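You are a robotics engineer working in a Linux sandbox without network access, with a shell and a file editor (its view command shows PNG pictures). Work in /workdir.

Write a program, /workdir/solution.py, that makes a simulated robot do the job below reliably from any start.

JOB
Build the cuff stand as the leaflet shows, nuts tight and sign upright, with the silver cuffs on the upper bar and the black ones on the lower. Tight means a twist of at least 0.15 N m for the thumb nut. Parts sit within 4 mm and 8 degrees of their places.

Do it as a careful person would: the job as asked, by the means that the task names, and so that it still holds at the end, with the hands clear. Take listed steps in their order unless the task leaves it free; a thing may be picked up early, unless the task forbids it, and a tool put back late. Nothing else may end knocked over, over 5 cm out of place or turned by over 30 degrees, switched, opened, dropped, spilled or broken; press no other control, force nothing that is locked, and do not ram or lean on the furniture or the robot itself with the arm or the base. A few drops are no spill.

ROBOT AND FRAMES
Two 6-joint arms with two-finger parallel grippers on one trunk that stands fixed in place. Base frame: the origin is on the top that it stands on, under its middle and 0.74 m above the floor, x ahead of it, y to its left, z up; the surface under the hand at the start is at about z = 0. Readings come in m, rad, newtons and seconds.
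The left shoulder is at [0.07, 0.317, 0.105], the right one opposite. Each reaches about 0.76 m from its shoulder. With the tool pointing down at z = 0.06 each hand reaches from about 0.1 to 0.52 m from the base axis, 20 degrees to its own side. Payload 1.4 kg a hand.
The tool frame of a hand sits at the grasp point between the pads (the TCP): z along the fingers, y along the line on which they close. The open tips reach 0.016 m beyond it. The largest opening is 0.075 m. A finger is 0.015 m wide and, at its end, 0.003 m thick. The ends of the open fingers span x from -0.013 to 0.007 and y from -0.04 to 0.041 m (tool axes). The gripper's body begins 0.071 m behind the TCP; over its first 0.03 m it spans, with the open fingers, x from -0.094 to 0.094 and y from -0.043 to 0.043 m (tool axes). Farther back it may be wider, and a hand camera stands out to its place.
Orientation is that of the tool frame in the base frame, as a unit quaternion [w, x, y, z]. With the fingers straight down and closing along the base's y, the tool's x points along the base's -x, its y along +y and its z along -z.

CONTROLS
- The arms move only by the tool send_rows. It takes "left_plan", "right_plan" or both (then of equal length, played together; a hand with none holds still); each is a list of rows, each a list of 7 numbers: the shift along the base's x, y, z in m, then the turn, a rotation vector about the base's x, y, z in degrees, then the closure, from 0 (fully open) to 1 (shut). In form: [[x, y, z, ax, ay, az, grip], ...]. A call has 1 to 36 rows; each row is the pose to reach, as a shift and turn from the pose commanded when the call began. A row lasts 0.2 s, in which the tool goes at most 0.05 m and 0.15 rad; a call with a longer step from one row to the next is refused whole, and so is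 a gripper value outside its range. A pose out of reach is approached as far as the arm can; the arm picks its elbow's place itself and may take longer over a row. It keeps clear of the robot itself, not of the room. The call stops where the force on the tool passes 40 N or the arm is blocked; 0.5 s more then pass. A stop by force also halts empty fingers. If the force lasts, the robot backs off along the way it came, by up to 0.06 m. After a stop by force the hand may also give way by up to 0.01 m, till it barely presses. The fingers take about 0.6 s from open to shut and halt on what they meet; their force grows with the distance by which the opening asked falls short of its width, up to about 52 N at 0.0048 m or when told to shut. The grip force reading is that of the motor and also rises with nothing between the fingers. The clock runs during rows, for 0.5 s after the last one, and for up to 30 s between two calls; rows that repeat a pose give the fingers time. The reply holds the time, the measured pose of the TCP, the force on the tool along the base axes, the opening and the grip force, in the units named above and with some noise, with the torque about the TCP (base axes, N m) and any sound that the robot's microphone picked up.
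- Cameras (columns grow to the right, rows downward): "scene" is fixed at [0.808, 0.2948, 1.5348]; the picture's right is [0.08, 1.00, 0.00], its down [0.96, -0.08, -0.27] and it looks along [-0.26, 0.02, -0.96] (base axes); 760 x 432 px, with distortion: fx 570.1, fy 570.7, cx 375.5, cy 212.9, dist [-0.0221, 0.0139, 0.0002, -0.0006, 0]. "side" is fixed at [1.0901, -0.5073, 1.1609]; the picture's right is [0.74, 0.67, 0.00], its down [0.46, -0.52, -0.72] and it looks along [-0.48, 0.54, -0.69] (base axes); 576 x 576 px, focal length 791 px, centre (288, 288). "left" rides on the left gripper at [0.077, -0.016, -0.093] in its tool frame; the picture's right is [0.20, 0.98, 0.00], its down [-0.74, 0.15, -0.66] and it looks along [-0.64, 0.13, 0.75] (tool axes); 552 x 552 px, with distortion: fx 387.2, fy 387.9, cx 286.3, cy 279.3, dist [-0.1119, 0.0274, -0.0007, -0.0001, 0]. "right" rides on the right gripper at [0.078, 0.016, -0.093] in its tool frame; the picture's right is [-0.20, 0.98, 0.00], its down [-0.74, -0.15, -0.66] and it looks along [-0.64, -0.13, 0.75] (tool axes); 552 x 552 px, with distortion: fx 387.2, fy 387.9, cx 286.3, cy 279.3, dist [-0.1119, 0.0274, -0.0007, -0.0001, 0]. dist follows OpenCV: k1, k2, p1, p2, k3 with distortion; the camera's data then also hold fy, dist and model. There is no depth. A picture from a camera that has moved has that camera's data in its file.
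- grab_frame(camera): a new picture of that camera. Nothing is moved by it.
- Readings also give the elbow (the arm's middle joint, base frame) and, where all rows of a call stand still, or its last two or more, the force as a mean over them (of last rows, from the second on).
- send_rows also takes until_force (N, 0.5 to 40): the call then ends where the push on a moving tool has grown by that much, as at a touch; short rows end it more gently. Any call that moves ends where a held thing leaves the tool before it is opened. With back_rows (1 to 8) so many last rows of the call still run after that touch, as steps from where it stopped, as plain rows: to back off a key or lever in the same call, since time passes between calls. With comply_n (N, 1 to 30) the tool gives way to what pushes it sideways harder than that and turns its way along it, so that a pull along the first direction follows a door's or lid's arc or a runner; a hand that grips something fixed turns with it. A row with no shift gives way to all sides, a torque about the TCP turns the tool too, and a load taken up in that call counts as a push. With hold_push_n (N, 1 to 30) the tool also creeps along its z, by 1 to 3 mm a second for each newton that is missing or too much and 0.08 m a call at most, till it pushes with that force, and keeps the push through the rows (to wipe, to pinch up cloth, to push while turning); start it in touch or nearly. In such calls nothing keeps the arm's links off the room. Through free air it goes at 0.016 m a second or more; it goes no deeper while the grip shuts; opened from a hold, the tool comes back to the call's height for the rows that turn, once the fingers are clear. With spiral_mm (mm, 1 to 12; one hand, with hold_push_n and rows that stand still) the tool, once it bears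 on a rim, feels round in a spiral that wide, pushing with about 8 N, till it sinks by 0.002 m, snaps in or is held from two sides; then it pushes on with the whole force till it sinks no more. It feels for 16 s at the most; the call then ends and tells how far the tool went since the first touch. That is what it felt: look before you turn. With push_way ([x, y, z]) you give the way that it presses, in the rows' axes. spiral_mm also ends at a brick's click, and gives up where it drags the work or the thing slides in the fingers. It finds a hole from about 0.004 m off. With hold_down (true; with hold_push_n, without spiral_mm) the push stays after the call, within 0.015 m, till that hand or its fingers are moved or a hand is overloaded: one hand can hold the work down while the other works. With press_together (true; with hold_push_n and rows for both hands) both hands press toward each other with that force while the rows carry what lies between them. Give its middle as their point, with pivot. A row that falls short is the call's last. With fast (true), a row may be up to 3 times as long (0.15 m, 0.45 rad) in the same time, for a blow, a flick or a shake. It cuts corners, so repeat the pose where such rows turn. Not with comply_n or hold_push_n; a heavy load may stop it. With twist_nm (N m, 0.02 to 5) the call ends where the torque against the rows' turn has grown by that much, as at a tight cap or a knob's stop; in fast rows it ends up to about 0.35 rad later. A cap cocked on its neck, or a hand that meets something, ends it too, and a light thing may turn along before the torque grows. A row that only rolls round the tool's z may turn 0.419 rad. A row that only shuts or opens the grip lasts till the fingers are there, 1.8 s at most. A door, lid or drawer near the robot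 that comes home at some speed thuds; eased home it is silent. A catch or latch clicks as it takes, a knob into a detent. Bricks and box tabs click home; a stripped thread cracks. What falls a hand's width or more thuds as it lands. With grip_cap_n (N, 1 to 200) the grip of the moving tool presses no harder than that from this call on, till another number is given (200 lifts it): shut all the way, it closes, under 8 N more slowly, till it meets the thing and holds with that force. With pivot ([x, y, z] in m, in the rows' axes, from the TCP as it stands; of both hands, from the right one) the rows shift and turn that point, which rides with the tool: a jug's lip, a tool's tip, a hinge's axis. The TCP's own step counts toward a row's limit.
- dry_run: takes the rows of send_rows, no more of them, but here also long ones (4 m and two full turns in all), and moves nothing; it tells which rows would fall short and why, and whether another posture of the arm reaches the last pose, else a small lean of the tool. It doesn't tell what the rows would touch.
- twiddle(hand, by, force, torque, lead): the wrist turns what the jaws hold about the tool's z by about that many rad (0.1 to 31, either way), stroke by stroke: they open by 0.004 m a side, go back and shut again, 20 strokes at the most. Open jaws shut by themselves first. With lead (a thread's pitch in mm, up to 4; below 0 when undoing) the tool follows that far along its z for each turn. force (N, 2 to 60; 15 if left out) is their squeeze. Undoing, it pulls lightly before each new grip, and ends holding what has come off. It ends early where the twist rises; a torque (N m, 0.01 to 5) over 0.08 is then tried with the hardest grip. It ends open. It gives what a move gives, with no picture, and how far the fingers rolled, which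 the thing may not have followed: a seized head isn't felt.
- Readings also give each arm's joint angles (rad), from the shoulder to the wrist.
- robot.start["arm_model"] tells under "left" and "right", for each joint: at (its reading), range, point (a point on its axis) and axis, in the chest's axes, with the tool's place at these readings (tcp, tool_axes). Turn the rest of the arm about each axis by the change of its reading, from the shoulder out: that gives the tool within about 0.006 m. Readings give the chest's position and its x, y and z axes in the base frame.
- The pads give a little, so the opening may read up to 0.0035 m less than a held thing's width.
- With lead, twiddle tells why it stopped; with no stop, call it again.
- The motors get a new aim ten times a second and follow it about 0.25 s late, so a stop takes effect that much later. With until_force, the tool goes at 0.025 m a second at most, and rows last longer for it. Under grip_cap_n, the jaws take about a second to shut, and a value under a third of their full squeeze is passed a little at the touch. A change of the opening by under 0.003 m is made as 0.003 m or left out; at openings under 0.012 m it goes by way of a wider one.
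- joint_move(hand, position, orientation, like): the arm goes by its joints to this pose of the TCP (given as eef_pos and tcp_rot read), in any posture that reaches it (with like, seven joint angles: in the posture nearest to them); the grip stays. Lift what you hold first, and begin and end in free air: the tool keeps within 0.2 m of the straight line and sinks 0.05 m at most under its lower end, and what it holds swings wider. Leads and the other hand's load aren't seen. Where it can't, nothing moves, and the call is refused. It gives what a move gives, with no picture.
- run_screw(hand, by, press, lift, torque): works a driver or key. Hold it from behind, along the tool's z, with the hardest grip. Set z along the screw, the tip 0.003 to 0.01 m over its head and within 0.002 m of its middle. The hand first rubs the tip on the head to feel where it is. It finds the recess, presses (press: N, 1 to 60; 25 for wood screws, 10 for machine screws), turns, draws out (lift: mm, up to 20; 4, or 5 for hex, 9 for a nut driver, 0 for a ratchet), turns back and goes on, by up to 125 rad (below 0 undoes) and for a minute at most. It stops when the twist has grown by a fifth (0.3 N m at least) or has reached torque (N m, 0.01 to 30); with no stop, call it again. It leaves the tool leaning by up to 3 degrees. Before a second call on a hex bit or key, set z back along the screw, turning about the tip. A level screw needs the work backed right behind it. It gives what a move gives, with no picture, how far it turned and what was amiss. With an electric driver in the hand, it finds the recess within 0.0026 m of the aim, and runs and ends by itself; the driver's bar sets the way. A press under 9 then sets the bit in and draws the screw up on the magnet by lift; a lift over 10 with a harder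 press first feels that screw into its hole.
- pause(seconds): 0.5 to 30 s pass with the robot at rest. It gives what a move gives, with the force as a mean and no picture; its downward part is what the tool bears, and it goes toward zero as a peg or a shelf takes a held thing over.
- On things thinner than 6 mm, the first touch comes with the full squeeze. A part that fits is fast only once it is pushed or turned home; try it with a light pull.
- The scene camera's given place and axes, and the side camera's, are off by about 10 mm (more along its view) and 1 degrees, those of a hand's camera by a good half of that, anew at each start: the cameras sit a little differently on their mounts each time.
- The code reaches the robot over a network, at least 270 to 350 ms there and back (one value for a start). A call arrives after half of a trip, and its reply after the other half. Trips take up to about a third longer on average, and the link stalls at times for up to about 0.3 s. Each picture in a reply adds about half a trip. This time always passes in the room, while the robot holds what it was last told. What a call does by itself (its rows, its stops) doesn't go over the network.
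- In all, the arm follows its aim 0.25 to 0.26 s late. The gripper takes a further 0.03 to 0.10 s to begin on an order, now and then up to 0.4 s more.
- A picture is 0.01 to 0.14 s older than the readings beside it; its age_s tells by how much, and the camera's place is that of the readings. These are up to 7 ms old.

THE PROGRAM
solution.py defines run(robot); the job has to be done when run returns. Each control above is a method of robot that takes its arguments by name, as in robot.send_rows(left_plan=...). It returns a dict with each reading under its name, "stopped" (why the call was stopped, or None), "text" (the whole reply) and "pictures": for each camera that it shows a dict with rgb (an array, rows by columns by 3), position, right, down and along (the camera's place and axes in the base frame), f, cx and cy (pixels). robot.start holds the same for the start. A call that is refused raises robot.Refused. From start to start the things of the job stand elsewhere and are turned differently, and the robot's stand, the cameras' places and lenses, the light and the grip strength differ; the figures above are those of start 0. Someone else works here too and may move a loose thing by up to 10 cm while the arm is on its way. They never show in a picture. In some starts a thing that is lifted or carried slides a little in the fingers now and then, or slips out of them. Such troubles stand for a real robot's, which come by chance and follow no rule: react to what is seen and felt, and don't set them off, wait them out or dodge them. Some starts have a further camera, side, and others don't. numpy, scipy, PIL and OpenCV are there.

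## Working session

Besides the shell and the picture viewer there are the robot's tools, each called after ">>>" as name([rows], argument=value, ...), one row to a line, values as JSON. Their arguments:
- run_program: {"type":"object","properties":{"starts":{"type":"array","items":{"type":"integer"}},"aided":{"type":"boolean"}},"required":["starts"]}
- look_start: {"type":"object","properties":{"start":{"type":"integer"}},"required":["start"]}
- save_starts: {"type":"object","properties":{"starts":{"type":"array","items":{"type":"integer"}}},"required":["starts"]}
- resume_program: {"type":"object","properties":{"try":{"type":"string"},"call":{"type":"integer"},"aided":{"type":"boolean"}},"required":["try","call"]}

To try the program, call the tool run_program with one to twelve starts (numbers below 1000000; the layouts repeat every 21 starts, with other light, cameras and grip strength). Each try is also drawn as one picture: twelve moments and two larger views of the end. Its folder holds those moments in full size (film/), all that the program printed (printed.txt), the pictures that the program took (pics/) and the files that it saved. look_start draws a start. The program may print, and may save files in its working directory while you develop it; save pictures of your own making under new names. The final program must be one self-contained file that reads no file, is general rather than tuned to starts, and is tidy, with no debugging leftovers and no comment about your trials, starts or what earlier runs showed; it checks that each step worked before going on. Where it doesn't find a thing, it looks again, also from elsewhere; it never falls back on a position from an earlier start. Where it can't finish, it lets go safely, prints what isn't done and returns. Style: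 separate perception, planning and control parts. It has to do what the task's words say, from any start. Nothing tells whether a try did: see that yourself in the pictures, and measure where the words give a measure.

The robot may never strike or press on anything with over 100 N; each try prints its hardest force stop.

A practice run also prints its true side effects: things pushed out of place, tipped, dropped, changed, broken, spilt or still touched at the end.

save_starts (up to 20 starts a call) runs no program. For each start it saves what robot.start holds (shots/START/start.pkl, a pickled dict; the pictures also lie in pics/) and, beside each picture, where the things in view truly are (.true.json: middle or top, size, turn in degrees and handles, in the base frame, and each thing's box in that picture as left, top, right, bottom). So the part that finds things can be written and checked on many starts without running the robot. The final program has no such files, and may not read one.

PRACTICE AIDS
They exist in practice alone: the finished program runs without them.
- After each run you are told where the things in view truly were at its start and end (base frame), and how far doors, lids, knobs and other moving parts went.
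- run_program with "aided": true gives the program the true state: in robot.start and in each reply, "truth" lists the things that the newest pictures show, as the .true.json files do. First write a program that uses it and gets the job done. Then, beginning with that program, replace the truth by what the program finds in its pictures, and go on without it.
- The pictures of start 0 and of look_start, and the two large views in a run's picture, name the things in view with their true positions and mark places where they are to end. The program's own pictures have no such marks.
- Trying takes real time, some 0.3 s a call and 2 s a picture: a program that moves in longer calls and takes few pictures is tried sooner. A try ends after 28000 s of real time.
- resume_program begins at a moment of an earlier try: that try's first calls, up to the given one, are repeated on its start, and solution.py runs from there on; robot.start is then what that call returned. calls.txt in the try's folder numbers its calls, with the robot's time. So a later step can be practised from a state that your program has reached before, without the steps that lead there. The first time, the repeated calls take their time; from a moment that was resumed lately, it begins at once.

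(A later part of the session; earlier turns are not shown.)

```bash
cd /workdir; cat src/a_geometry.py src/b_arm.py
```

```text
import itertools

import cv2
import numpy as np
from scipy.spatial import ConvexHull
from scipy.spatial.transform import Rotation

MM = 0.001
DEG = np.pi / 180
X, Y, Z = np.eye(3)


# ----------------------------------------------------------------------------------------------
# Geometry: poses are 4 x 4 matrices, small motions are (shift, rotation vector) in a pose's axes
# ----------------------------------------------------------------------------------------------

def unit(v):
    v = np.asarray(v, float)
    return v / np.maximum(np.linalg.norm(v, axis=-1, keepdims=True), 1e-12)


def wrap(angle, period=2 * np.pi):
    return (angle + period / 2) % period - period / 2


def pose(at=(0, 0, 0), axes=None):
    T = np.eye(4)
    T[:3, 3] = at
    if axes is not None:
        T[:3, :3] = axes
    return T


def shift(x=0.0, y=0.0, z=0.0):
    return pose((x, y, z))


def turn(axis, angle):
    return pose(axes=cv2.Rodrigues(np.asarray(axis, float) * angle)[0])


def inverse(T):
    return pose(-T[:3, :3].T @ T[:3, 3], T[:3, :3].T)


def carry(T, points):
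    """Points from a pose's axes to those that it is given in; T may be a stack of poses."""
    if T.ndim == 2:
        return np.asarray(points) @ T[:3, :3].T + T[:3, 3]
    return points @ np.swapaxes(T[..., :3, :3], -1, -2) + T[..., None, :3, 3]


def rotation_vector(R):
    v = np.array([R[2, 1] - R[1, 2], R[0, 2] - R[2, 0], R[1, 0] - R[0, 1]]) / 2
    sine, cosine = np.linalg.norm(v), (np.trace(R) - 1) / 2
    if cosine < -0.9:
        return Rotation.from_matrix(R).as_rotvec()
    return v * (np.arctan2(sine, cosine) / sine if sine > 1e-9 else 1.0)


def nudged(T, motion):
    return T @ pose(motion[:3], cv2.Rodrigues(np.array(motion[3:6], float))[0])


def motion_between(A, B):
    """The small motion m for which nudged(A, m) is B."""
    D = inverse(A) @ B
    return np.r_[D[:3, 3], rotation_vector(D[:3, :3])]


def blend(A, B, share):
    return nudged(A, share * motion_between(A, B))


def apart(A, B):
    """Distance and angle between two poses."""
    m = motion_between(A, B)
    return np.linalg.norm(m[:3]), np.linalg.norm(m[3:])


def heading(v):
    return np.arctan2(v[1], v[0])


def lean(T):
    """Angle between a pose's z and the vertical."""
    return np.arccos(np.clip(T[2, 2], -1, 1))


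def spread(shifts, turns):
    """Covariance of a small motion from its standard deviations in mm and degrees."""
    return np.diag(np.r_[np.broadcast_to(shifts, 3) * MM, np.broadcast_to(turns, 3) * DEG] ** 2)


class Solid:
    """A convex piece, with its face planes and its edges."""

    def __init__(self, corners, round_about=None):
        self.corners, self.round_about = np.asarray(corners, float), round_about
        hull = ConvexHull(self.corners)
        _, first = np.unique(np.round(hull.equations * [1, 1, 1, 10], 4) + 0.0, axis=0, return_index=True)
        self.planes = hull.equations[first]
        self.centre = (self.corners.min(0) + self.corners.max(0)) / 2
        self.half = np.ptp(self.corners, axis=0) / 2
        self.radius = np.linalg.norm(self.corners - self.centre, axis=1).max()
        self.edges = []
        for i, (facet, neighbours) in enumerate(zip(hull.simplices, hull.neighbors)):
            for k, j in enumerate(neighbours):
                a, b = hull.equations[i, :3], hull.equations[j, :3]
                if i < j and a @ b < 0.9999:
                    self.edges.append((*self.corners[np.delete(facet, k)], a, b))

    def distance(self, points):
        """Distance from the box or cylinder around the piece; negative inside."""
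        off = np.abs(points - self.centre)
        if self.round_about is None:
            beyond = off - self.half
        else:
            i, j, k = np.roll([0, 1, 2], -self.round_about)
            beyond = np.stack([off[..., i] - self.half[i], np.hypot(off[..., j], off[..., k]) - self.half[j]], -1)
        return np.linalg.norm(np.maximum(beyond, 0), axis=-1) + np.minimum(beyond.max(-1), 0)

    def blocks(self, points, eye, margin):
        """Whether the sight lines from the points to the eye pass through the piece."""
        start = points @ self.planes[:, :3].T + self.planes[:, 3] - margin
        slope = self.planes[:, :3] @ eye + self.planes[:, 3] - margin - start
        cross = -start / np.where(np.abs(slope) < 1e-12, 1e-12, slope)
        enter = np.where(slope < 0, cross, 0).max(1)
        leave = np.where(slope >= 0, cross, 1).min(1)
        return enter < leave


def box(xs, ys, zs):
    """A box from its ranges in mm; a single number is a width about zero."""
    ranges = [(-r / 2, r / 2) if np.isscalar(r) else r for r in (xs, ys, zs)]
    return Solid(np.array(list(itertools.product(*ranges))) * MM)


def prism(sides, levels, axis=2):
    """A regular prism or cone from (place along the axis, width across flats) pairs in mm."""
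    angles = (np.arange(sides) + 0.5) * 2 * np.pi / sides
    grow = 0.5 / np.cos(np.pi / sides) if sides == 4 else 0.5
    corners = [(grow * w * np.cos(a), grow * w * np.sin(a), h) for h, w in levels for a in angles]
    return Solid(np.roll(np.array(corners), axis - 2, axis=1) * MM, axis if sides > 4 else None)


def outline(corners, normal, closed=True):
    """Edges drawn on a face, such as the rim of a hole, from corners in mm."""
    corners, normal = np.array(corners, float) * MM, np.array(normal, float)
    pairs = zip(corners, np.roll(corners, -1, 0)) if closed else zip(corners, corners[1:])
    return [(a, b, normal, normal) for a, b in pairs]


def rectangle(x, y, width, depth, z, up=1):
    corners = [(x + i * width / 2, y + j * depth / 2, z) for i, j in ((-1, -1), (1, -1), (1, 1), (-1, 1))]
    return outline(corners, up * Z)


def circle(diameter, z, up=1):
    angles = np.arange(16) * np.pi / 8
    return outline([(diameter / 2 * np.cos(a), diameter / 2 * np.sin(a), z) for a in angles], up * Z)


class Shape:
    """Convex pieces, with points along their edges (to match pictures) and on their faces."""

    def __init__(self, solids, marks=(), spacing=2.0, edges=None, bare=False):
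        self.solids, self.bare = list(solids), bare
        edges = [e for s in self.solids for e in s.edges] if edges is None else edges
        rows = []
        for a, b, left, right in [*edges, *marks]:
            length = np.linalg.norm(b - a)
            count = max(1, round(length / (spacing * MM)))
            for share in (np.arange(count) + 0.5) / count:
                rows.append(np.r_[a + share * (b - a), (b - a) / length, left, right])
        self.points, self.tangents, self.left, self.right = np.split(np.array(rows), 4, axis=1)
        bend = (self.left * self.right).sum(1)
        self.sharp = (bend < 0.85) | (bend > 0.99999)
        self.corners = np.vstack([s.corners for s in self.solids])
        self.radius = np.linalg.norm(self.corners, axis=1).max()

    def distance(self, points):
        return np.min([s.distance(points) for s in self.solids], axis=0)

    def blocks(self, points, eye, margin):
        hidden = np.zeros(len(points), bool)
        rays = unit(points - eye)
        for solid in self.solids:
            near = np.linalg.norm(np.cross(rays, solid.centre - eye), axis=1) < solid.radius + 2 * abs(margin)
            if near.any():
                hidden[near] |= solid.blocks(points[near], eye, margin)
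        return hidden

    def seen_from(self, eye):
        """Indices of the edge points that show from there."""
        rays = unit(eye - self.points)
        left, right = (rays * self.left).sum(1), (rays * self.right).sum(1)
        shown = np.flatnonzero(np.where(self.sharp, np.maximum(left, right) > 0.03, left * right < 0))
        if self.bare:
            return shown
        starts = self.points[shown] + rays[shown] * 0.6 * MM
        return shown[~self.blocks(starts, eye, -0.05 * MM)]
from a_geometry import *  # dev


# ----------------------------------------------------------------------------------------------
# The left arm: kinematics, its errors, and the room that it takes up
# ----------------------------------------------------------------------------------------------

CAMERA_MOUNT = pose((0.0776, -0.0162, -0.0935), Rotation.from_matrix(
    [[0.2037, -0.7385, -0.6427], [0.9790, 0.1536, 0.1337], [0.0, -0.6565, 0.7543]]).as_matrix())
FULL_OPENING = 0.075
FINGER_TIP = 0.015


class Arm:
    """Closed-form kinematics, measured off the robot's arm model. Works on stacks of postures."""

    def __init__(self, model, chest):
        self.joints = [i for i, axis in enumerate(model['axis']) if np.linalg.norm(axis) > 0.5]
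        self.limits = np.array(model['range'])[self.joints]
        square = np.array([0, 0, 1, 0, 1, 0]) * np.pi / 2
        T, points = pose(), []
        for i, angle in zip(self.joints, square):
            point = np.add(model['point'][i], chest)
            points.append(carry(T, point))
            T = T @ pose(point) @ turn(unit(model['axis'][i]), angle - model['at'][i]) @ pose(-point)
        tcp = carry(T, np.add(model['tcp'], chest))
        self.foot = points[0] * [1, 1, 0]
        self.shoulder = (points[1] - self.foot)[[0, 2]]
        self.upper = points[2][2] - points[1][2]
        self.fore = (points[3] - points[2])[[0, 2]]
        self.wrist = points[4][0] - points[3][0]
        self.tool = np.array([points[5][2] - tcp[2], 0, tcp[0] - points[4][0]])

    def chain(self, q):
        """Tool poses, and the shoulder, elbow, forearm ends, wrist centre and the wrist's axes."""
        q = np.asarray(q, float)
        q1, q2, q3, q4, q5, q6 = np.moveaxis(q[..., None], -2, 0)
        out, side = np.cos(q1) * X - np.sin(q1) * Y, np.sin(q1) * X + np.cos(q1) * Y

        def pitched(angle):
            return np.cos(angle) * out - np.sin(angle) * Z, np.sin(angle) * out + np.cos(angle) * Z

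        shoulder = self.foot + self.shoulder[0] * out + self.shoulder[1] * Z
        elbow = shoulder + self.upper * pitched(q2)[1]
        ahead, up = pitched(q2 + q3 - np.pi / 2)
        knuckle = elbow + self.fore[1] * up
        bend = knuckle + self.fore[0] * ahead
        ahead, up = pitched(q2 + q3 + q4 - np.pi / 2)
        centre = bend + self.wrist * ahead
        z, across = np.sin(q5) * ahead - np.cos(q5) * side, np.cos(q5) * ahead + np.sin(q5) * side
        x, y = -np.cos(q6) * up - np.sin(q6) * across, np.cos(q6) * across - np.sin(q6) * up
        T = np.zeros(q.shape[:-1] + (4, 4))
        T[..., :3, :] = np.stack([x, y, z, centre + self.tool[0] * x + self.tool[2] * z], axis=-1)
        T[..., 3, 3] = 1
        return T, (shoulder, elbow, knuckle, bend, centre, side, up)

    def forward(self, q):
        return self.chain(q)[0]

    def backward(self, T):
        """Postures for tool poses, not held to the joints' limits; NaN where out of reach."""
        x, _, z, at = np.moveaxis(np.asarray(T)[..., :3, :], -1, 0)
        centre = at - self.tool[0] * x - self.tool[2] * z - self.foot
        q1 = -np.arctan2(centre[..., 1], centre[..., 0])
        cos, sin = np.cos(q1)[..., None], np.sin(q1)[..., None]
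        out, side = cos * X - sin * Y, sin * X + cos * Y
        q5 = np.arccos(np.clip(-(z * side).sum(-1), -1, 1))
        pitch = np.arctan2(-z[..., 2], (z * out).sum(-1))
        up = np.sin(pitch)[..., None] * out + np.cos(pitch)[..., None] * Z
        q6 = np.arctan2((x * np.cross(z, up)).sum(-1), -(x * up).sum(-1))
        far = (centre * out).sum(-1) - self.shoulder[0] - self.wrist * np.cos(pitch)
        high = centre[..., 2] - self.shoulder[1] + self.wrist * np.sin(pitch)
        fore = np.linalg.norm(self.fore)
        cosine = (far ** 2 + high ** 2 - self.upper ** 2 - fore ** 2) / (2 * self.upper * fore)
        fold = np.where(np.abs(cosine) < 1, np.arccos(np.clip(cosine, -1, 1)), np.nan)
        q2 = np.arctan2(far, high) - np.arctan2(fore * np.sin(fold), self.upper + fore * np.cos(fold))
        q3 = fold + np.arctan2(self.fore[1], self.fore[0])
        return np.stack([q1, q2, q3, pitch - q2 - q3 + np.pi / 2, q5, q6], axis=-1)

    def weight_torques(self, q, load):
        """Rough torque of gravity on each joint (N m), with a load (kg) at the fingers."""
        T, (shoulder, elbow, knuckle, bend, centre, side, up) = self.chain(q)
        z, tcp = T[..., :3, 2], T[..., :3, 3]
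        masses = [(1, (shoulder + elbow) / 2, 1.4), (2, (knuckle + bend) / 2, 1.0), (3, (bend + centre) / 2, 0.45),
                  (5, centre + 0.045 * z + 0.002 * T[..., :3, 0], 0.95), (5, tcp, load)]
        joints = [(shoulder, 0 * side), (shoulder, side), (elbow, side), (bend, side), (centre, up), (centre, -z)]
        return np.stack([sum(9.81 * mass * (axis * np.cross(Z, at - point)).sum(-1)
                             for link, at, mass in masses if link >= j)
                         for j, (point, axis) in enumerate(joints)], axis=-1)

    def room(self, q):
        """Least distance of any joint from the end of its useful range (rad); negative if beyond."""
        low = np.maximum(self.limits[:, 0], [-1.9, -0.85, 0.42, -1.5, 0.25, -3])
        high = np.minimum(self.limits[:, 1], [1.3, 2.0, 2.75, 2.0, 2.89, 3])
        return np.nan_to_num(np.minimum(q - low, high - q).min(-1), nan=-1.0)

    def link_balls(self, q):
        """Centres and radii of balls that cover the upper arm, the forearm and the wrist."""
        _, (shoulder, elbow, knuckle, bend, centre, side, up) = self.chain(q)
        balls = [(shoulder + s * (elbow - shoulder), 0.04) for s in np.linspace(0, 1, 7)]
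        balls += [(knuckle + s * (bend - knuckle), 0.038) for s in np.linspace(0, 1, 7)]
        balls += [(bend + k * 0.025 * side, 0.04) for k in (-1, 1)]
        balls += [(centre + 0.06 * up, 0.042), ((centre + bend) / 2 + 0.045 * up, 0.04)]
        return np.stack([b[0] for b in balls], axis=-2), np.array([b[1] for b in balls])


FINGER_SECTIONS = [(15.4, -6, 2.8), (0, -16.7, 5.0), (-13, -28.5, 7.6), (-34, -48, 16), (-47, -68, 21),
                   (-55, -94, 24), (-71, -94, 24)]
FINGER_FRONT = 7.3
FINGER_OUTLINE = [(7.54, 19.77, -42.93), (7.15, 7.57, -12.83), (7.0, 2.78, 15.02), (6.45, -0.06, 14.21),
                  (-4.03, -0.02, 14.27), (-16.54, -0.06, 0.16), (-47.84, 2.08, -34.42)]


def hand_shape(opening):
    """The hand as its own camera sees it; only the fingers' outline is matched to pictures."""
    solids, edges = [box((-85, 14), 130, (-95, -66))], []
    for sign in (-1, 1):
        def place(x, y, z):
            return np.array([x, sign * (opening / 2 / MM + y), z]) * MM

        for sections in (FINGER_SECTIONS[:3], FINGER_SECTIONS[2:5], FINGER_SECTIONS[4:]):
            solids.append(Solid([place(x, y, z) for z, back, thick in sections
                                 for x in (FINGER_FRONT, back) for y in (0, thick)]))
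        corners = np.array([place(*c) for c in FINGER_OUTLINE])
        for a, b in list(zip(corners, corners[1:]))[:6 if opening > (0.055 if sign < 0 else 0.03) else 2]:
            toward = unit(CAMERA_MOUNT[:3, 3] - a)
            edges.append((a + 0.1 * (b - a), b + 0.1 * (a - b), toward, toward))
    return Shape(solids), Shape(solids, edges=edges, spacing=1.5, bare=True)


def finger_balls():
    """Balls (x, y, z, radius in the tool's axes) that cover the shut fingers."""
    balls = []
    levels, backs, thicks = np.array(FINGER_SECTIONS[::-1], float).T
    for z in (14, 10, 6, 1, -5, -12, -20, -29, -39, -50, -61):
        back, radius = np.interp(z, levels, backs), np.interp(z, levels, thicks) / 2
        for x in np.linspace(FINGER_FRONT - radius, back + radius, int((FINGER_FRONT - back) / (radius + 4)) + 2):
            balls += [(x, sign * radius, z, radius) for sign in (-1, 1)]
    return np.array(balls) * MM


def palm_balls():
    """The same for the gripper's body, the wrist and the camera on its stalk."""
    balls = [(x, y, -81, 13) for x in np.linspace(-82, 2, 5) for y in np.linspace(-36, 36, 5)]
    balls += [(-44, 0, z, 33) for z in range(-110, -200, -20)] + [(-78, 0, -103, 22)]
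    balls += [(82 - 100 * s, -17 + 13 * s, -105 - 20 * s, 8) for s in np.linspace(0.2, 1, 7)] + [(82, -17, -103, 20)]
    return np.array(balls) * MM


FINGER_BALLS, PALM_BALLS = finger_balls(), palm_balls()


def opened_fingers(openings):
    """The finger balls' centres for each opening."""
    return FINGER_BALLS[:, :3] + np.sign(FINGER_BALLS[:, 1:2]) * Y * np.asarray(openings)[..., None, None] / 2
```

```bash
cd /workdir; cat src/c_vision.py src/d_parts.py
```

```text
from a_geometry import *  # dev


# ----------------------------------------------------------------------------------------------
# Perception: pictures, and matching a shape's edges to them
# ----------------------------------------------------------------------------------------------

def sample(image, pixels):
    """The image's values at fractional pixels."""
    flat = np.float32(pixels).reshape(-1, 2)
    count = len(flat)
    grid = np.resize(flat, (count // 1000 + 1, 1000, 2))
    values = cv2.remap(image, grid, None, cv2.INTER_LINEAR, borderMode=cv2.BORDER_REPLICATE)
    return values.reshape(-1, *image.shape[2:])[:count].reshape(*np.shape(pixels)[:-1], *image.shape[2:])


GAMMA = 2.2
class Picture:
    DIRECTIONS = 12

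    def __init__(self, data):
        self.rgb = np.float32(data['rgb'])
        self.size = np.array(self.rgb.shape[1::-1])
        self.focal = np.array([data['f'], data.get('fy', data['f'])])
        self.centre = np.array([data['cx'], data['cy']])
        self.lens = np.array(data.get('dist', np.zeros(5)), float)
        axes = np.array([data['right'], data['down'], data['along']]).T
        self.given_pose = pose(data['position'], Rotation.from_matrix(axes).as_matrix())
        smooth = cv2.GaussianBlur(self.rgb, (0, 0), 0.8)
        red, green, blue = np.moveaxis(smooth, 2, 0)
        total = red + green + blue + 60
        self.tones = np.dstack([np.sqrt(total / 100), 3 * (red - green) / total,
                                1.5 * (red + green - 2 * blue) / total])
        self.slopes = [cv2.Scharr(self.tones, -1, 1 - k, k, scale=1 / 32) for k in (0, 1)]
        self.light = cv2.GaussianBlur((self.rgb / 255) ** GAMMA, (0, 0), 0.6)
        self.edge_maps = {}

    def project(self, points):
        """Pixels of points that are given in the camera's axes."""
        flat = points[..., :2] / np.maximum(points[..., 2:], 1e-3)
        x, y = flat[..., :1], flat[..., 1:]
        k1, k2, p1, p2, k3 = self.lens
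        r2 = np.minimum(x * x + y * y, 1.6)
        skew = np.clip(2 * (p1 * y + p2 * x), -0.01, 0.01)
        bent = flat * (1 + r2 * (k1 + r2 * (k2 + r2 * k3)) + skew) + r2 * np.array([p2, p1])
        return bent * self.focal + self.centre

    def rays(self, pixels):
        matrix = np.array([[self.focal[0], 0, self.centre[0]], [0, self.focal[1], self.centre[1]], [0, 0, 1]])
        flat = cv2.undistortPoints(np.reshape(pixels, (-1, 1, 2)).astype(float), matrix, self.lens)[:, 0]
        return np.c_[flat, np.ones(len(flat))]

    def contains(self, pixels, border=4):
        return ((pixels > border) & (pixels < self.size - 1 - border)).all(-1)

    def edge_map(self, reach):
        """For each edge direction, how near (within about reach pixels) a clear edge is: 0 to 1."""
        if reach not in self.edge_maps:
            if reach == 1:
                maps = self._thin_edges()
            else:
                maps = self.edge_map(reach // 2)
                kernel = cv2.getStructuringElement(cv2.MORPH_ELLIPSE, (reach // 2 * 2 + 1,) * 2)
                maps = [cv2.blur(cv2.dilate(m, kernel), kernel.shape) for m in maps]
            self.edge_maps[reach] = np.array(maps)
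        return self.edge_maps[reach]

    def _thin_edges(self):
        gx, gy = self.slopes
        along, across = (gx * gx - gy * gy).sum(2), 2 * (gx * gy).sum(2)
        strength = np.sqrt(np.hypot(along, across))
        angle = np.arctan2(across, along) / 2
        grid, step = np.float32(np.mgrid[:self.size[1], :self.size[0]][::-1]), (np.cos(angle), np.sin(angle))
        beside = [cv2.remap(strength, *(grid + k * np.array(step)), cv2.INTER_LINEAR) for k in (-1, 1)]
        floor = np.median(strength)
        clear = np.maximum(strength - 1.5 * floor, 0)
        clear = clear / (clear + 0.015) * (strength >= np.maximum(*beside))
        maps = [clear * np.maximum(np.cos(2 * (angle - k * np.pi / self.DIRECTIONS)), 0) ** 4
                for k in range(self.DIRECTIONS)]
        return [np.minimum(2 * cv2.GaussianBlur(np.float32(m), (0, 0), 0.9), 1) for m in maps]

    def edges_across(self, pixels, normals, reach):
        """Offset along each normal to the likeliest edge, and that edge's clearness from 0 to 1."""
        steps = np.arange(-reach - 1, reach + 1.01, 0.5)
        tangents = normals[:, ::-1] * [1, -1]
        line = pixels[:, None] + steps[:, None] * normals[:, None]
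        gx, gy = (np.mean([sample(g, line + k * tangents[:, None]) for k in (-1.2, 0, 1.2)], axis=0)
                  for g in self.slopes)
        across = np.linalg.norm(gx * normals[:, :1, None] + gy * normals[:, 1:, None], axis=2)
        along = np.linalg.norm(gx * tangents[:, :1, None] + gy * tangents[:, 1:, None], axis=2)
        before, middle, after = across[:, :-2], across[:, 1:-1], across[:, 2:]
        clear = np.maximum(middle - 1.5 * along[:, 1:-1] - 0.003, 0) * ((middle >= before) & (middle > after))
        clear = clear / (clear + 0.015)
        best = (clear * np.exp(-0.5 * (steps[1:-1] / (0.7 * reach)) ** 2)).argmax(1)
        return self._settle(pixels, normals, tangents, steps[best + 1]), clear[np.arange(len(best)), best]

    def _settle(self, pixels, normals, tangents, offsets):
        """Moves each offset to where the light changes fastest; blur does not shift that place."""
        steps = np.arange(-2.5, 2.6, 0.5)
        line = pixels[:, None] + (offsets[:, None] + steps)[..., None] * normals[:, None]
        light = np.mean([sample(self.light, line + k * tangents[:, None]) for k in (-1.2, 0, 1.2)], axis=0)
        change = np.linalg.norm(light[:, 2:] - light[:, :-2], axis=2)
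        change = np.maximum(change - 0.6 * change[:, 2:-2].max(1, keepdims=True), 0) + 1e-9
        return offsets + change @ steps[1:-1] / change.sum(1)


class Sight:
    """The edge points of a shape that show in a picture when the shape is at T (camera's axes)."""

    def __init__(self, picture, shape, T, screens):
        self.picture = picture
        shown = shape.seen_from(inverse(T)[:3, 3])
        points = carry(T, shape.points[shown])
        keep = (points[:, 2] > 0.02) & picture.contains(picture.project(points))
        for screen, S, margin in screens:
            back = inverse(S)
            keep[keep] = ~screen.blocks(carry(back, points[keep]), back[:3, 3], margin)
        self.points, self.tangents = shape.points[shown[keep]], shape.tangents[shown[keep]]
        self.move(T)

    def move(self, T):
        """Pixels, edge normals and the pixels' change with a small motion of the shape."""
        project = self.picture.project
        points = carry(T, self.points)
        self.pixels = project(points)
        gain = np.stack([(project(points + 1e-5 * axis) - self.pixels) / 1e-5 for axis in T[:3, :3].T], axis=2)
        along = np.einsum('nij,nj->ni', gain, self.tangents)
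        self.normals = unit(along[:, ::-1] * [1, -1])
        self.weights = np.linalg.norm(along, axis=1) * points[:, 2] / self.picture.focal[0]
        self.gains = np.concatenate([gain, np.cross(self.points[:, None], gain)], axis=2)

    def doubt(self, covariance):
        """How many pixels the edges may be off."""
        return np.sqrt(np.einsum('nij,jk,nik->n', self.gains, covariance, self.gains).mean())


class Match:
    """A shape's pose in the camera's axes, what the picture tells about it, and how well it fits."""

    def __init__(self, T, information=None, share=0.0, count=0):
        self.T, self.share, self.count = T, share, count
        self.information = np.zeros((6, 6)) if information is None else information


def search_edges(picture, shape, T, covariance, screens, random):
    """Coarse search: the few poses within the covariance whose edges lie best on the picture's."""
    sight = Sight(picture, shape, T, screens)
    if len(sight.points) < 8 or sight.doubt(covariance) < 1.5:
        return [T]
    pick = random.permutation(len(sight.points))[:160]
    points, normals, weights = sight.points[pick], sight.normals[pick], sight.weights[pick]
    layer = np.round(np.arctan2(normals[:, 1], normals[:, 0]) / np.pi * picture.DIRECTIONS).astype(int)
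    layer %= picture.DIRECTIONS
    weights = weights / np.sqrt(np.bincount(layer // 2)[layer // 2])
    root = np.linalg.cholesky(covariance + 1e-14 * np.eye(6))
    doubt = sight.doubt(covariance)

    def scores(draws, reach):
        motions = draws @ root.T
        turned = np.einsum('kij,nj->kni', Rotation.from_rotvec(motions[:, 3:]).as_matrix(), points)
        pixels = picture.project(carry(T, turned + motions[:, None, :3]))
        u, v = np.moveaxis(np.clip(np.round(pixels), 0, picture.size - 1).astype(int), 2, 0)
        hits = np.where(picture.contains(pixels, 0), picture.edge_map(reach)[layer, v, u], 0.2)
        return hits @ weights / weights.sum() - 0.004 * (draws ** 2).sum(1)

    reaches = [r for r in (16, 8, 4, 2, 1) if r <= max(doubt / 1.5, 2)]
    draws = 1.3 * random.standard_normal((1500, 6))
    flat = sight.gains[pick].reshape(-1, 6) @ root
    for reach in reaches:
        stride = np.linalg.cholesky(np.linalg.inv(np.eye(6) * 3 + flat.T @ flat / len(pick) / (0.5 * reach) ** 2))
        for _ in range(3):
            best = distinct(draws[np.argsort(-scores(draws, reach))], flat[::8], 0.6 * reach, 20)
            draws = np.vstack([best, np.repeat(best, 25, 0) + random.standard_normal((25 * len(best), 6)) @ stride.T])
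    best = distinct(draws[np.argsort(-scores(draws, 1))], flat[::8], 2.0, 3)
    return [nudged(T, root @ draw) for draw in best]


def distinct(draws, gains, gap, count):
    """The first draws that differ from one another by gap pixels."""
    places = draws[:400] @ gains.T
    free, chosen = np.ones(len(places), bool), []
    while free.any() and len(chosen) < count:
        chosen.append(free.argmax())
        free &= ((places - places[chosen[-1]]) ** 2).mean(1) > gap ** 2
    return draws[chosen]


def refine_edges(picture, shape, T, expected, covariance, screens):
    """Fine fit of the edges, starting at T and held lightly to the expected pose."""
    prior = np.linalg.inv(covariance + 1e-14 * np.eye(6))
    for step, reach in enumerate((4, 3, 3, 2, 2, 2)):
        if step % 2 == 0:
            sight = Sight(picture, shape, T, screens)
            if len(sight.points) < 8:
                return Match(expected)
        offsets, clear = picture.edges_across(sight.pixels, sight.normals, reach)
        gains = np.einsum('ni,nij->nj', sight.normals, sight.gains)
        worth = sight.weights * min(1.0, 60 / sight.weights.sum()) / 0.6 ** 2
        motion, pull = np.zeros(6), prior @ motion_between(T, expected)
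        for _ in range(4):
            weights = worth * clear / (1 + ((offsets - gains @ motion) / (0.3 * reach)) ** 2) ** 2
            information = (gains.T * weights) @ gains
            motion = np.linalg.solve(information + prior, gains.T @ (weights * offsets) + pull)
        T = nudged(T, motion)
        sight.move(T)
    hits = np.minimum(clear / 0.4, 1) * np.exp(-0.5 * (offsets - gains @ motion) ** 2)
    return Match(T, information, hits @ sight.weights / sight.weights.sum(), len(hits))


def match_edges(picture, shape, expected, covariance, screens=()):
    random = np.random.default_rng(0)
    prior = np.linalg.inv(covariance + 1e-14 * np.eye(6))

    def merit(match):
        off = motion_between(expected, match.T)
        return match.share - 0.004 * off @ prior @ off

    starts = search_edges(picture, shape, expected, covariance, screens, random)
    return max((refine_edges(picture, shape, T, expected, covariance, screens) for T in starts), key=merit)
from c_vision import *  # dev
from b_arm import *  # dev


# ----------------------------------------------------------------------------------------------
# The parts: their shapes (mm), how they may be held, and where the leaflet puts them
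# ----------------------------------------------------------------------------------------------

BOARD_TOP = 0.009
BASE_HEIGHT = 0.026
SLOT_Y, SHORT_Y, TALL_Y, HOLE = -63.2, -22.2, 51.95, 14.95
SHORT_BODY, TALL_BODY, TENON, SPIGOT, STUD = 60, 145, 20, 45, 10
BAR_LENGTH, BAR_WIDTH = 228, 46
CUFF_LENGTH, CUFF_WIDTH, CUFF_BORE, CUFF_GAP, CUFF_PLACE = 45, 65, 59, 25 * DEG, 56


def turns(axes, angles):
    """A stack of poses, turned about the axes by the angles."""
    T = np.tile(np.eye(4), (len(angles), 1, 1))
    T[:, :3, :3] = Rotation.from_rotvec(np.asarray(axes) * np.asarray(angles)[:, None]).as_matrix()
    return T


def shifts(x=0.0, y=0.0, z=0.0):
    """A stack of poses, shifted by so many mm."""
    offsets = np.stack(np.broadcast_arrays(x, y, z), axis=-1) * MM
    T = np.tile(np.eye(4), offsets.shape[:-1] + (1, 1))
    T[..., :3, 3] = offsets
    return T


def pinch(random, count, tilt, depths):
    """Tool poses that pinch the origin along y from above, tilted about y by up to so many degrees."""
    depth = random.uniform(*depths, count)
    return (turns(Z, np.pi * random.integers(2, size=count)) @ turns(Y, random.uniform(-tilt, tilt, count) * DEG)
            @ turn(Y, np.pi) @ shifts(x=4.5 - 0.42 * depth, z=-depth))


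class Kind:
    """A sort of part. Its z is up once it is fitted; twins are the turns that leave it the same."""
    weight = 0.0
    squeeze = 30
    twins = [pose()]
    rests = []

    def grasps(self, random, count):
        """Tool poses in the part's axes, the width held, and how much each is to be avoided."""
        raise NotImplementedError


class Board(Kind):
    shape = Shape([box(840, 340, (-9, 0))], spacing=8)


class Holder(Kind):
    shape = Shape([box(60, 40, (0, 14))])


class Base(Kind):
    shape = Shape([box(200, 156, (-26, 0))], rectangle(0, SHORT_Y, HOLE, HOLE, 0) + rectangle(0, TALL_Y, HOLE, HOLE, 0)
                  + rectangle(0, SLOT_Y, 82, 4.2, 0), 3)
    weight = 0.5
    rests = [shift(z=BASE_HEIGHT)]


class Sign(Kind):
    shape = Shape([box(80, 3, 45)])
    balls = np.array([(x, 0, z, 2) for x in np.linspace(-38, 38, 9) for z in (-20.5, -10, 0, 10, 20.5)]) * MM
    twins = [pose(), turn(Z, np.pi)]
    weight = 0.015

    def grasps(self, random, count):
        x, z = random.uniform(-25, 25, count), random.uniform(3, 14, count)
        G = shifts(x=x, z=z) @ pinch(random, count, 60, (4, 9))
        return G, np.full(count, 3 * MM), (x / 25) ** 2 + 1 + G[:, 2, 2]


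class Post(Kind):
    twins = [turn(Z, k * np.pi / 2) for k in range(4)]
    squeeze = 45

    def __init__(self, body):
        self.body, top = body, body + SPIGOT
        self.shape = Shape([prism(4, [(-TENON, 11.6), (2 - TENON, 14.4), (0, 14.4)]), box(20, 20, (0, body)),
                            prism(4, [(body, 10.5), (top - 5, 10.5), (top, 7)]),
                            prism(16, [(top, 5.6), (top + STUD, 5.6)])], spacing=1.5)
        self.balls = np.array([(0, 0, z, 10 if 10 <= z <= body - 10 else 7)
                               for z in range(7 - TENON, top + STUD, 8)]) * MM
        self.weight = 0.03 + 0.0003 * body
        self.rests = [shift(z=0.01) @ turn(Y, np.pi / 2) @ shift(z=-body / 2 * MM)]

    def grasps(self, random, count):
        z = random.uniform(12, self.body - 7, count)
        G = (shifts(z=z) @ turns(Z, np.pi / 2 * random.integers(4, size=count)) @ turn(Y, np.pi / 2)
             @ pinch(random, count, 50, (6, 11)))
        return G, np.full(count, 20 * MM), ((z - 0.7 * self.body) / 60) ** 2


class Bar(Kind):
    shape = Shape([box(33, BAR_WIDTH, BAR_WIDTH), prism(48, [(-114, 37), (-108, 46), (108, 46), (114, 37)], 0)],
                  rectangle(0, 0, 12, 12, 23) + rectangle(0, 0, 12, 12, -23, -1))
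    balls = np.array([(x, 0, 0, 23) for x in np.linspace(-95, 95, 15)]) * MM
    twins = [pose(), turn(Z, np.pi), turn(X, np.pi), turn(Y, np.pi)]
    weight, squeeze = 0.15, 50
    rests = [shift(z=0.023)]

    def grasps(self, random, count):
        on_block = random.random(count) < 0.4
        x = np.where(on_block, random.uniform(-5, 5, count), random.choice([-1, 1], count) * random.uniform(29, 40, count))
        roll = np.where(on_block, np.pi / 2 * random.integers(4, size=count), random.uniform(-np.pi, np.pi, count))
        G = (shifts(x=x) @ turns(X, roll) @ shifts(z=on_block * random.uniform(0, 12, count))
             @ pinch(random, count, 42, (2, 10)))
        return G, np.full(count, BAR_WIDTH * MM), (x / 30) ** 2


class Nut(Kind):
    shape = Shape([prism(24, [(-6, 24), (6, 24)])], circle(6.8, 6) + circle(6.8, -6, -1), 1.5)
    balls = np.array([(6 * np.cos(a), 6 * np.sin(a), 0, 6) for a in np.arange(6) * np.pi / 3]) * MM
    twins = [turn(Z, k * np.pi / 12) @ flip for flip in (pose(), turn(X, np.pi)) for k in range(24)]
    weight = 0.04
    rests = [shift(z=0.006)]

    def grasps(self, random, count):
        G = (turns(X, np.pi * random.integers(2, size=count)) @ turns(Z, random.uniform(0, np.pi, count))
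             @ shifts(z=random.uniform(1, 3, count)) @ pinch(random, count, 42, (8, 12)))
        return G, np.full(count, 24 * MM), 0 * G[:, 0, 0]


class Cuff(Kind):
    twins = [pose(), turn(Z, np.pi)]
    weight, squeeze = 0.06, 25

    def __init__(self):
        angles = np.linspace(CUFF_GAP - np.pi, np.pi - CUFF_GAP, 19)
        ring = np.c_[0 * angles, np.sin(angles), np.cos(angles)]
        self.shape = Shape([prism(24, [(-CUFF_LENGTH / 2, CUFF_WIDTH), (CUFF_LENGTH / 2, CUFF_WIDTH)], 0)])
        self.balls = np.array([(*(x * X + (CUFF_WIDTH + CUFF_BORE) / 4 * way), 1.5)
                               for x in (-21, 0, 21) for way in ring]) * MM
        self.rests = [shift(z=CUFF_WIDTH / 2 * np.cos(CUFF_GAP) * MM)]

    def grasps(self, random, count):
        by_rims = random.random(count) < 0.5
        x = random.uniform(-8, 8, count)
        across = shifts(x=x) @ turns(X, random.uniform(-40, 40, count) * DEG) @ pinch(random, count, 80, (3, 9))
        rims = (turns(X, random.uniform(-100, 100, count) * DEG) @ shifts(z=(CUFF_WIDTH + CUFF_BORE) / 4)
                @ turn(Z, np.pi / 2) @ pinch(random, count, 25, (8, 10)))
        return (np.where(by_rims[:, None, None], rims, across), np.where(by_rims, CUFF_LENGTH, CUFF_WIDTH) * MM,
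                np.where(by_rims, 1.0, (x / 12) ** 2))
```

```bash
cd /workdir; cat src/e_belief.py src/g_control.py
```

```text
from d_parts import *  # dev


# ----------------------------------------------------------------------------------------------
# Perception: one Kalman filter over the arm's errors, the cameras' places and the things' poses
# ----------------------------------------------------------------------------------------------

def adjoint(T):
    """Carries a small motion from a pose's own axes to those that the pose is given in."""
    A = np.kron(np.eye(2), T[:3, :3])
    A[:3, 3:] = np.cross(T[:3, 3], T[:3, :3].T).T
    return A


def level_spread(T, shifts_mm, turns_deg):
    """Like spread, but given along the world's axes for a thing at T."""
    A = np.kron(np.eye(2), T[:3, :3].T)
    return A @ spread(shifts_mm, turns_deg) @ A.T


class Frame:
    """A pose, with its small motion for a change in each of the filter's unknowns."""

    def __init__(self, T, gain):
        self.T, self.gain = T, gain

    def __matmul__(self, other):
        T, gain = (other.T, other.gain) if isinstance(other, Frame) else (other, 0)
        return Frame(self.T @ T, adjoint(inverse(T)) @ self.gain + gain)

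    def inverse(self):
        return Frame(inverse(self.T), -adjoint(self.T) @ self.gain)


class Body:
    """Something with a pose of its own, which is given in its parent's axes or the world's."""

    def __init__(self, name, kind, slot):
        self.name, self.kind, self.slot = name, kind, slot
        self.T = self.parent = None


class Belief:
    OFFSET_DOUBT = np.array([1.5, 1.5, 1.5, 2.5, 2.5, 2.5]) * DEG
    FLEX = np.array([0, 0.05, 0.05, 0.4, 0.4, 0.4]) * DEG
    PLAY = np.array([0, 0, 0, 0.1, 0.1, 0.1]) * DEG
    WOBBLE = np.array([0.08, 0.05, 0.06, 0.12, 0.12, 0.12]) * DEG

    def __init__(self, arm, posture):
        self.arm, self.posture, self.load = arm, posture, 0.0
        self.errors = np.array([np.zeros(6), self.FLEX, self.PLAY, np.zeros(6)])
        self.P = np.diag(np.r_[self.OFFSET_DOUBT, 0.7 * self.FLEX, 0.8 * self.PLAY, self.WOBBLE] ** 2)
        self.bodies = []
        self.hand = Body('hand', None, None)
        self.foot, self.camera = self.add('foot'), self.add('camera')
        self.place(self.foot, pose(arm.foot), spread((8, 5, 3), (0.5, 0.8, 0.3)))
        self.place(self.camera, CAMERA_MOUNT, spread((3, 4, 5.5), 0.4), self.hand)

    def add(self, name, kind=None):
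        body = Body(name, kind, slice(len(self.P), len(self.P) + 6))
        self.P = np.pad(self.P, (0, 6))
        self.bodies.append(body)
        return body

    def place(self, body, T, covariance, parent=None):
        """Forgets all about the body and starts from this pose."""
        body.T, body.parent = T, parent
        self.P[body.slot], self.P[:, body.slot] = 0, 0
        self.loosen(body, covariance)

    def loosen(self, body, covariance):
        self.P[body.slot, body.slot] += covariance

    def attach(self, body, parent):
        """From now on the body moves with that parent, or with nothing."""
        frame = self.frame(body) if parent is None else self.between(parent, body)
        change = np.eye(len(self.P))
        change[body.slot] = frame.gain
        self.P = change @ self.P @ change.T
        body.T, body.parent = frame.T, parent

    def arrive(self, posture):
        """A new reading of the joints; the more a joint has turned, the less its wobble is known."""
        turned = np.abs(posture - self.posture)
        kept = np.r_[np.ones(18), np.exp(-turned / 0.05 - turned.max() / 0.3), np.ones(len(self.P) - 24)]
        self.P *= np.outer(kept, kept)
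        self.P[18:24, 18:24] += np.diag(self.WOBBLE ** 2 * (1 - kept[18:24] ** 2))
        self.errors[3] *= kept[18:24]
        self.posture = posture

    def _error_terms(self, postures):
        torques = self.arm.weight_torques(postures, self.load)
        return np.stack([np.ones_like(torques), torques, np.tanh(torques / 0.05), np.ones_like(torques)], axis=-2)

    def true_postures(self, readings):
        return readings + (self._error_terms(readings) * self.errors).sum(-2)

    def readings_for(self, postures):
        guess = 2 * postures - self.true_postures(postures)
        return guess + postures - self.true_postures(guess)

    @property
    def stand(self):
        """Carries the arm's own axes to the world's."""
        return self.foot.T @ pose(-self.arm.foot)

    def frame(self, body):
        gain = np.zeros((6, len(self.P)))
        if body is self.hand:
            tools = self.arm.forward(self.true_postures(self.posture) + 1e-5 * np.eye(7, 6, -1))
            joints = np.array([motion_between(tools[0], T) / 1e-5 for T in tools[1:]]).T
            gain[:, :24] = np.hstack([joints * terms for terms in self._error_terms(self.posture)])
            return self.frame(self.foot) @ pose(-self.arm.foot) @ Frame(tools[0], gain)
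        gain[:, body.slot] = np.eye(6)
        own = Frame(body.T, gain)
        return own if body.parent is None else self.frame(body.parent) @ own

    def between(self, origin, body):
        return self.frame(origin).inverse() @ self.frame(body)

    def where(self, body):
        if body is self.hand:
            return self.stand @ self.arm.forward(self.true_postures(self.posture))
        return body.T if body.parent is None else self.where(body.parent) @ body.T

    def doubt(self, frame):
        return frame.gain @ self.P @ frame.gain.T

    def observe(self, frame, T, information):
        """Takes in that the frame is at T, as surely as the information matrix says."""
        weight = information @ np.linalg.inv(np.eye(6) + self.doubt(frame) @ information)
        blend_in = self.P @ frame.gain.T @ weight
        change = blend_in @ motion_between(frame.T, T)
        self.P = self.P - blend_in @ frame.gain @ self.P
        self.P = (self.P + self.P.T) / 2
        self.errors += change[:24].reshape(4, 6)
        for body in self.bodies:
            if body.T is not None:
                body.T = nudged(body.T, change[body.slot])
from f_planning import *  # dev
VERBOSE = True  # dev


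# ----------------------------------------------------------------------------------------------
# Control: rows for the left hand. Postures and poses are the true ones, as the belief has them
# ----------------------------------------------------------------------------------------------

def read_pose(reply, side='left'):
    return pose(reply[f'{side}_eef_pos'], Rotation.from_quat(np.roll(reply[f'{side}_tcp_rot'], -1)).as_matrix())


class Hand:
    ROW_SHIFT, ROW_TURN, MOST_ROWS = 0.045, 0.14, 36

    def __init__(self, robot, belief):
        self.robot, self.belief, self.arm = robot, belief, belief.arm
        self._read(robot.start)
        self.aim = read_pose(robot.start)
        self.target = belief.posture
        self.trim = np.zeros(6)
        self.asked_opening, self.squeeze = self.opening, 200

    def _read(self, reply):
        self.belief.arrive(self.arm.backward(read_pose(reply)))
        self.opening, self.force = reply['left_width'], np.array(reply['left_contact_force'])
        self.reply = reply  # dev

    @property
    def T(self):
        return self.belief.where(self.belief.hand)

    @property
    def posture(self):
        return self.belief.true_postures(self.belief.posture)

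    def posture_for(self, T):
        return self.arm.backward(inverse(self.belief.stand) @ T)

    def play(self, readings, openings=None, **options):
        """One row for each posture, which is given as the joints are to read it."""
        openings = np.broadcast_to(self.asked_opening if openings is None else openings, len(readings))
        aims = self.arm.forward(np.array(readings) + self.trim)
        for first in range(0, len(aims), self.MOST_ROWS):
            part = slice(first, first + self.MOST_ROWS)
            rows = [[*(T[:3, 3] - self.aim[:3, 3]), *rotation_vector(T[:3, :3] @ self.aim[:3, :3].T) / DEG,
                     np.clip(1 - opening / FULL_OPENING, 0, 1)] for T, opening in zip(aims[part], openings[part])]
            reply = self.robot.send_rows(left_plan=np.array(rows).tolist(), grip_cap_n=self.squeeze, **options)
            self._read(reply)
            if VERBOSE: print('     >', len(rows), 'rows; t', reply['time'], 'trail', np.round(motion_between(read_pose(reply), aims[part][-1]) * np.repeat([1000, 57.3], 3), 1), 'F', self.force, 'T', reply['left_torque'], 'w', self.opening, reply['left_grip_force'], *[l for l in reply['text'].split('\n') if not l.startswith(('left_', 'right_', 'chest', 'time', 'left joints allow'))])  # dev
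            self.aim, self.target, self.asked_opening = aims[part][-1], readings[part][-1], openings[part][-1]
            if reply['stopped'] or 'as far as the arm can' in reply['text']:
                self.aim, self.target, self.trim = read_pose(reply), self.belief.posture, np.zeros(6)
                raise Trouble(f"the arm was stopped ({reply['stopped'] or 'out of reach'})")

    def paced(self, readings, pace):
        """Rows from the present target through these postures, starting and ending gently."""
        corners = np.array([self.target, *readings])
        fine = np.vstack([np.linspace(a, b, int(np.abs(b - a).max() / 0.01) + 2)[1:]
                          for a, b in zip(corners, corners[1:])])
        fine = np.vstack([self.target, fine])
        tools = self.arm.forward(fine)
        moved = np.linalg.norm(np.diff(tools[:, :3, 3], axis=0), axis=1)
        turned = np.linalg.norm(np.diff(tools[:, :3, :3], axis=0), axis=(1, 2)) / np.sqrt(2)
        way = np.r_[0, np.cumsum(np.maximum(moved / self.ROW_SHIFT, turned / self.ROW_TURN) / pace + 1e-9)]
        count = int(way[-1]) + 3
        speeds = np.minimum(np.minimum(np.arange(count), np.arange(count)[::-1]) * 0.4 + 0.4, 1)
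        marks = np.cumsum(speeds) / speeds.sum() * way[-1]
        return np.stack([np.interp(marks, way, joint) for joint in fine.T], axis=1)

    def follow(self, postures, pace=1.0, opening=None):
        """Moves through the postures, straight in the joints' space between them."""
        self.play(self.paced(self.belief.readings_for(np.array(postures)), pace), opening)

    def line(self, *poses, pace=0.3, opening=None):
        """Moves the tool along straight lines through the poses."""
        start = self.belief.stand @ self.arm.forward(self.belief.true_postures(self.target))
        steps = [blend(A, B, share) for A, B in zip((start, *poses), poses) for share in np.linspace(0, 1, 7)[1:]]
        postures = self.posture_for(np.array(steps))
        if np.isnan(postures).any():
            raise Trouble('a pose is out of reach')
        self.follow(postures, pace, opening)

    def settle(self, T, within=0.5 * MM):
        """Brings the tool to the pose in free air, leading the soft joints by what they trail."""
        wanted = self.belief.readings_for(self.posture_for(T))
        if np.abs(wanted - self.target).max() > 0.01:
            self.line(T)
        for _ in range(5):
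            distance, angle = apart(self.T, T)
            if VERBOSE: print('   settle', round(distance * 1000, 2), round(angle / DEG, 2), np.round((wanted - self.belief.posture) / DEG, 2), np.round(self.trim / DEG, 2))  # dev
            if distance < within and angle < within / 0.07:
                break
            self.trim = np.clip(self.trim + self.target - self.belief.posture, -0.03, 0.03)
            self.play([wanted] * 2)

    def grip(self, opening, squeeze=200):
        self.squeeze = squeeze
        self.play([self.target] * 2, opening)
```

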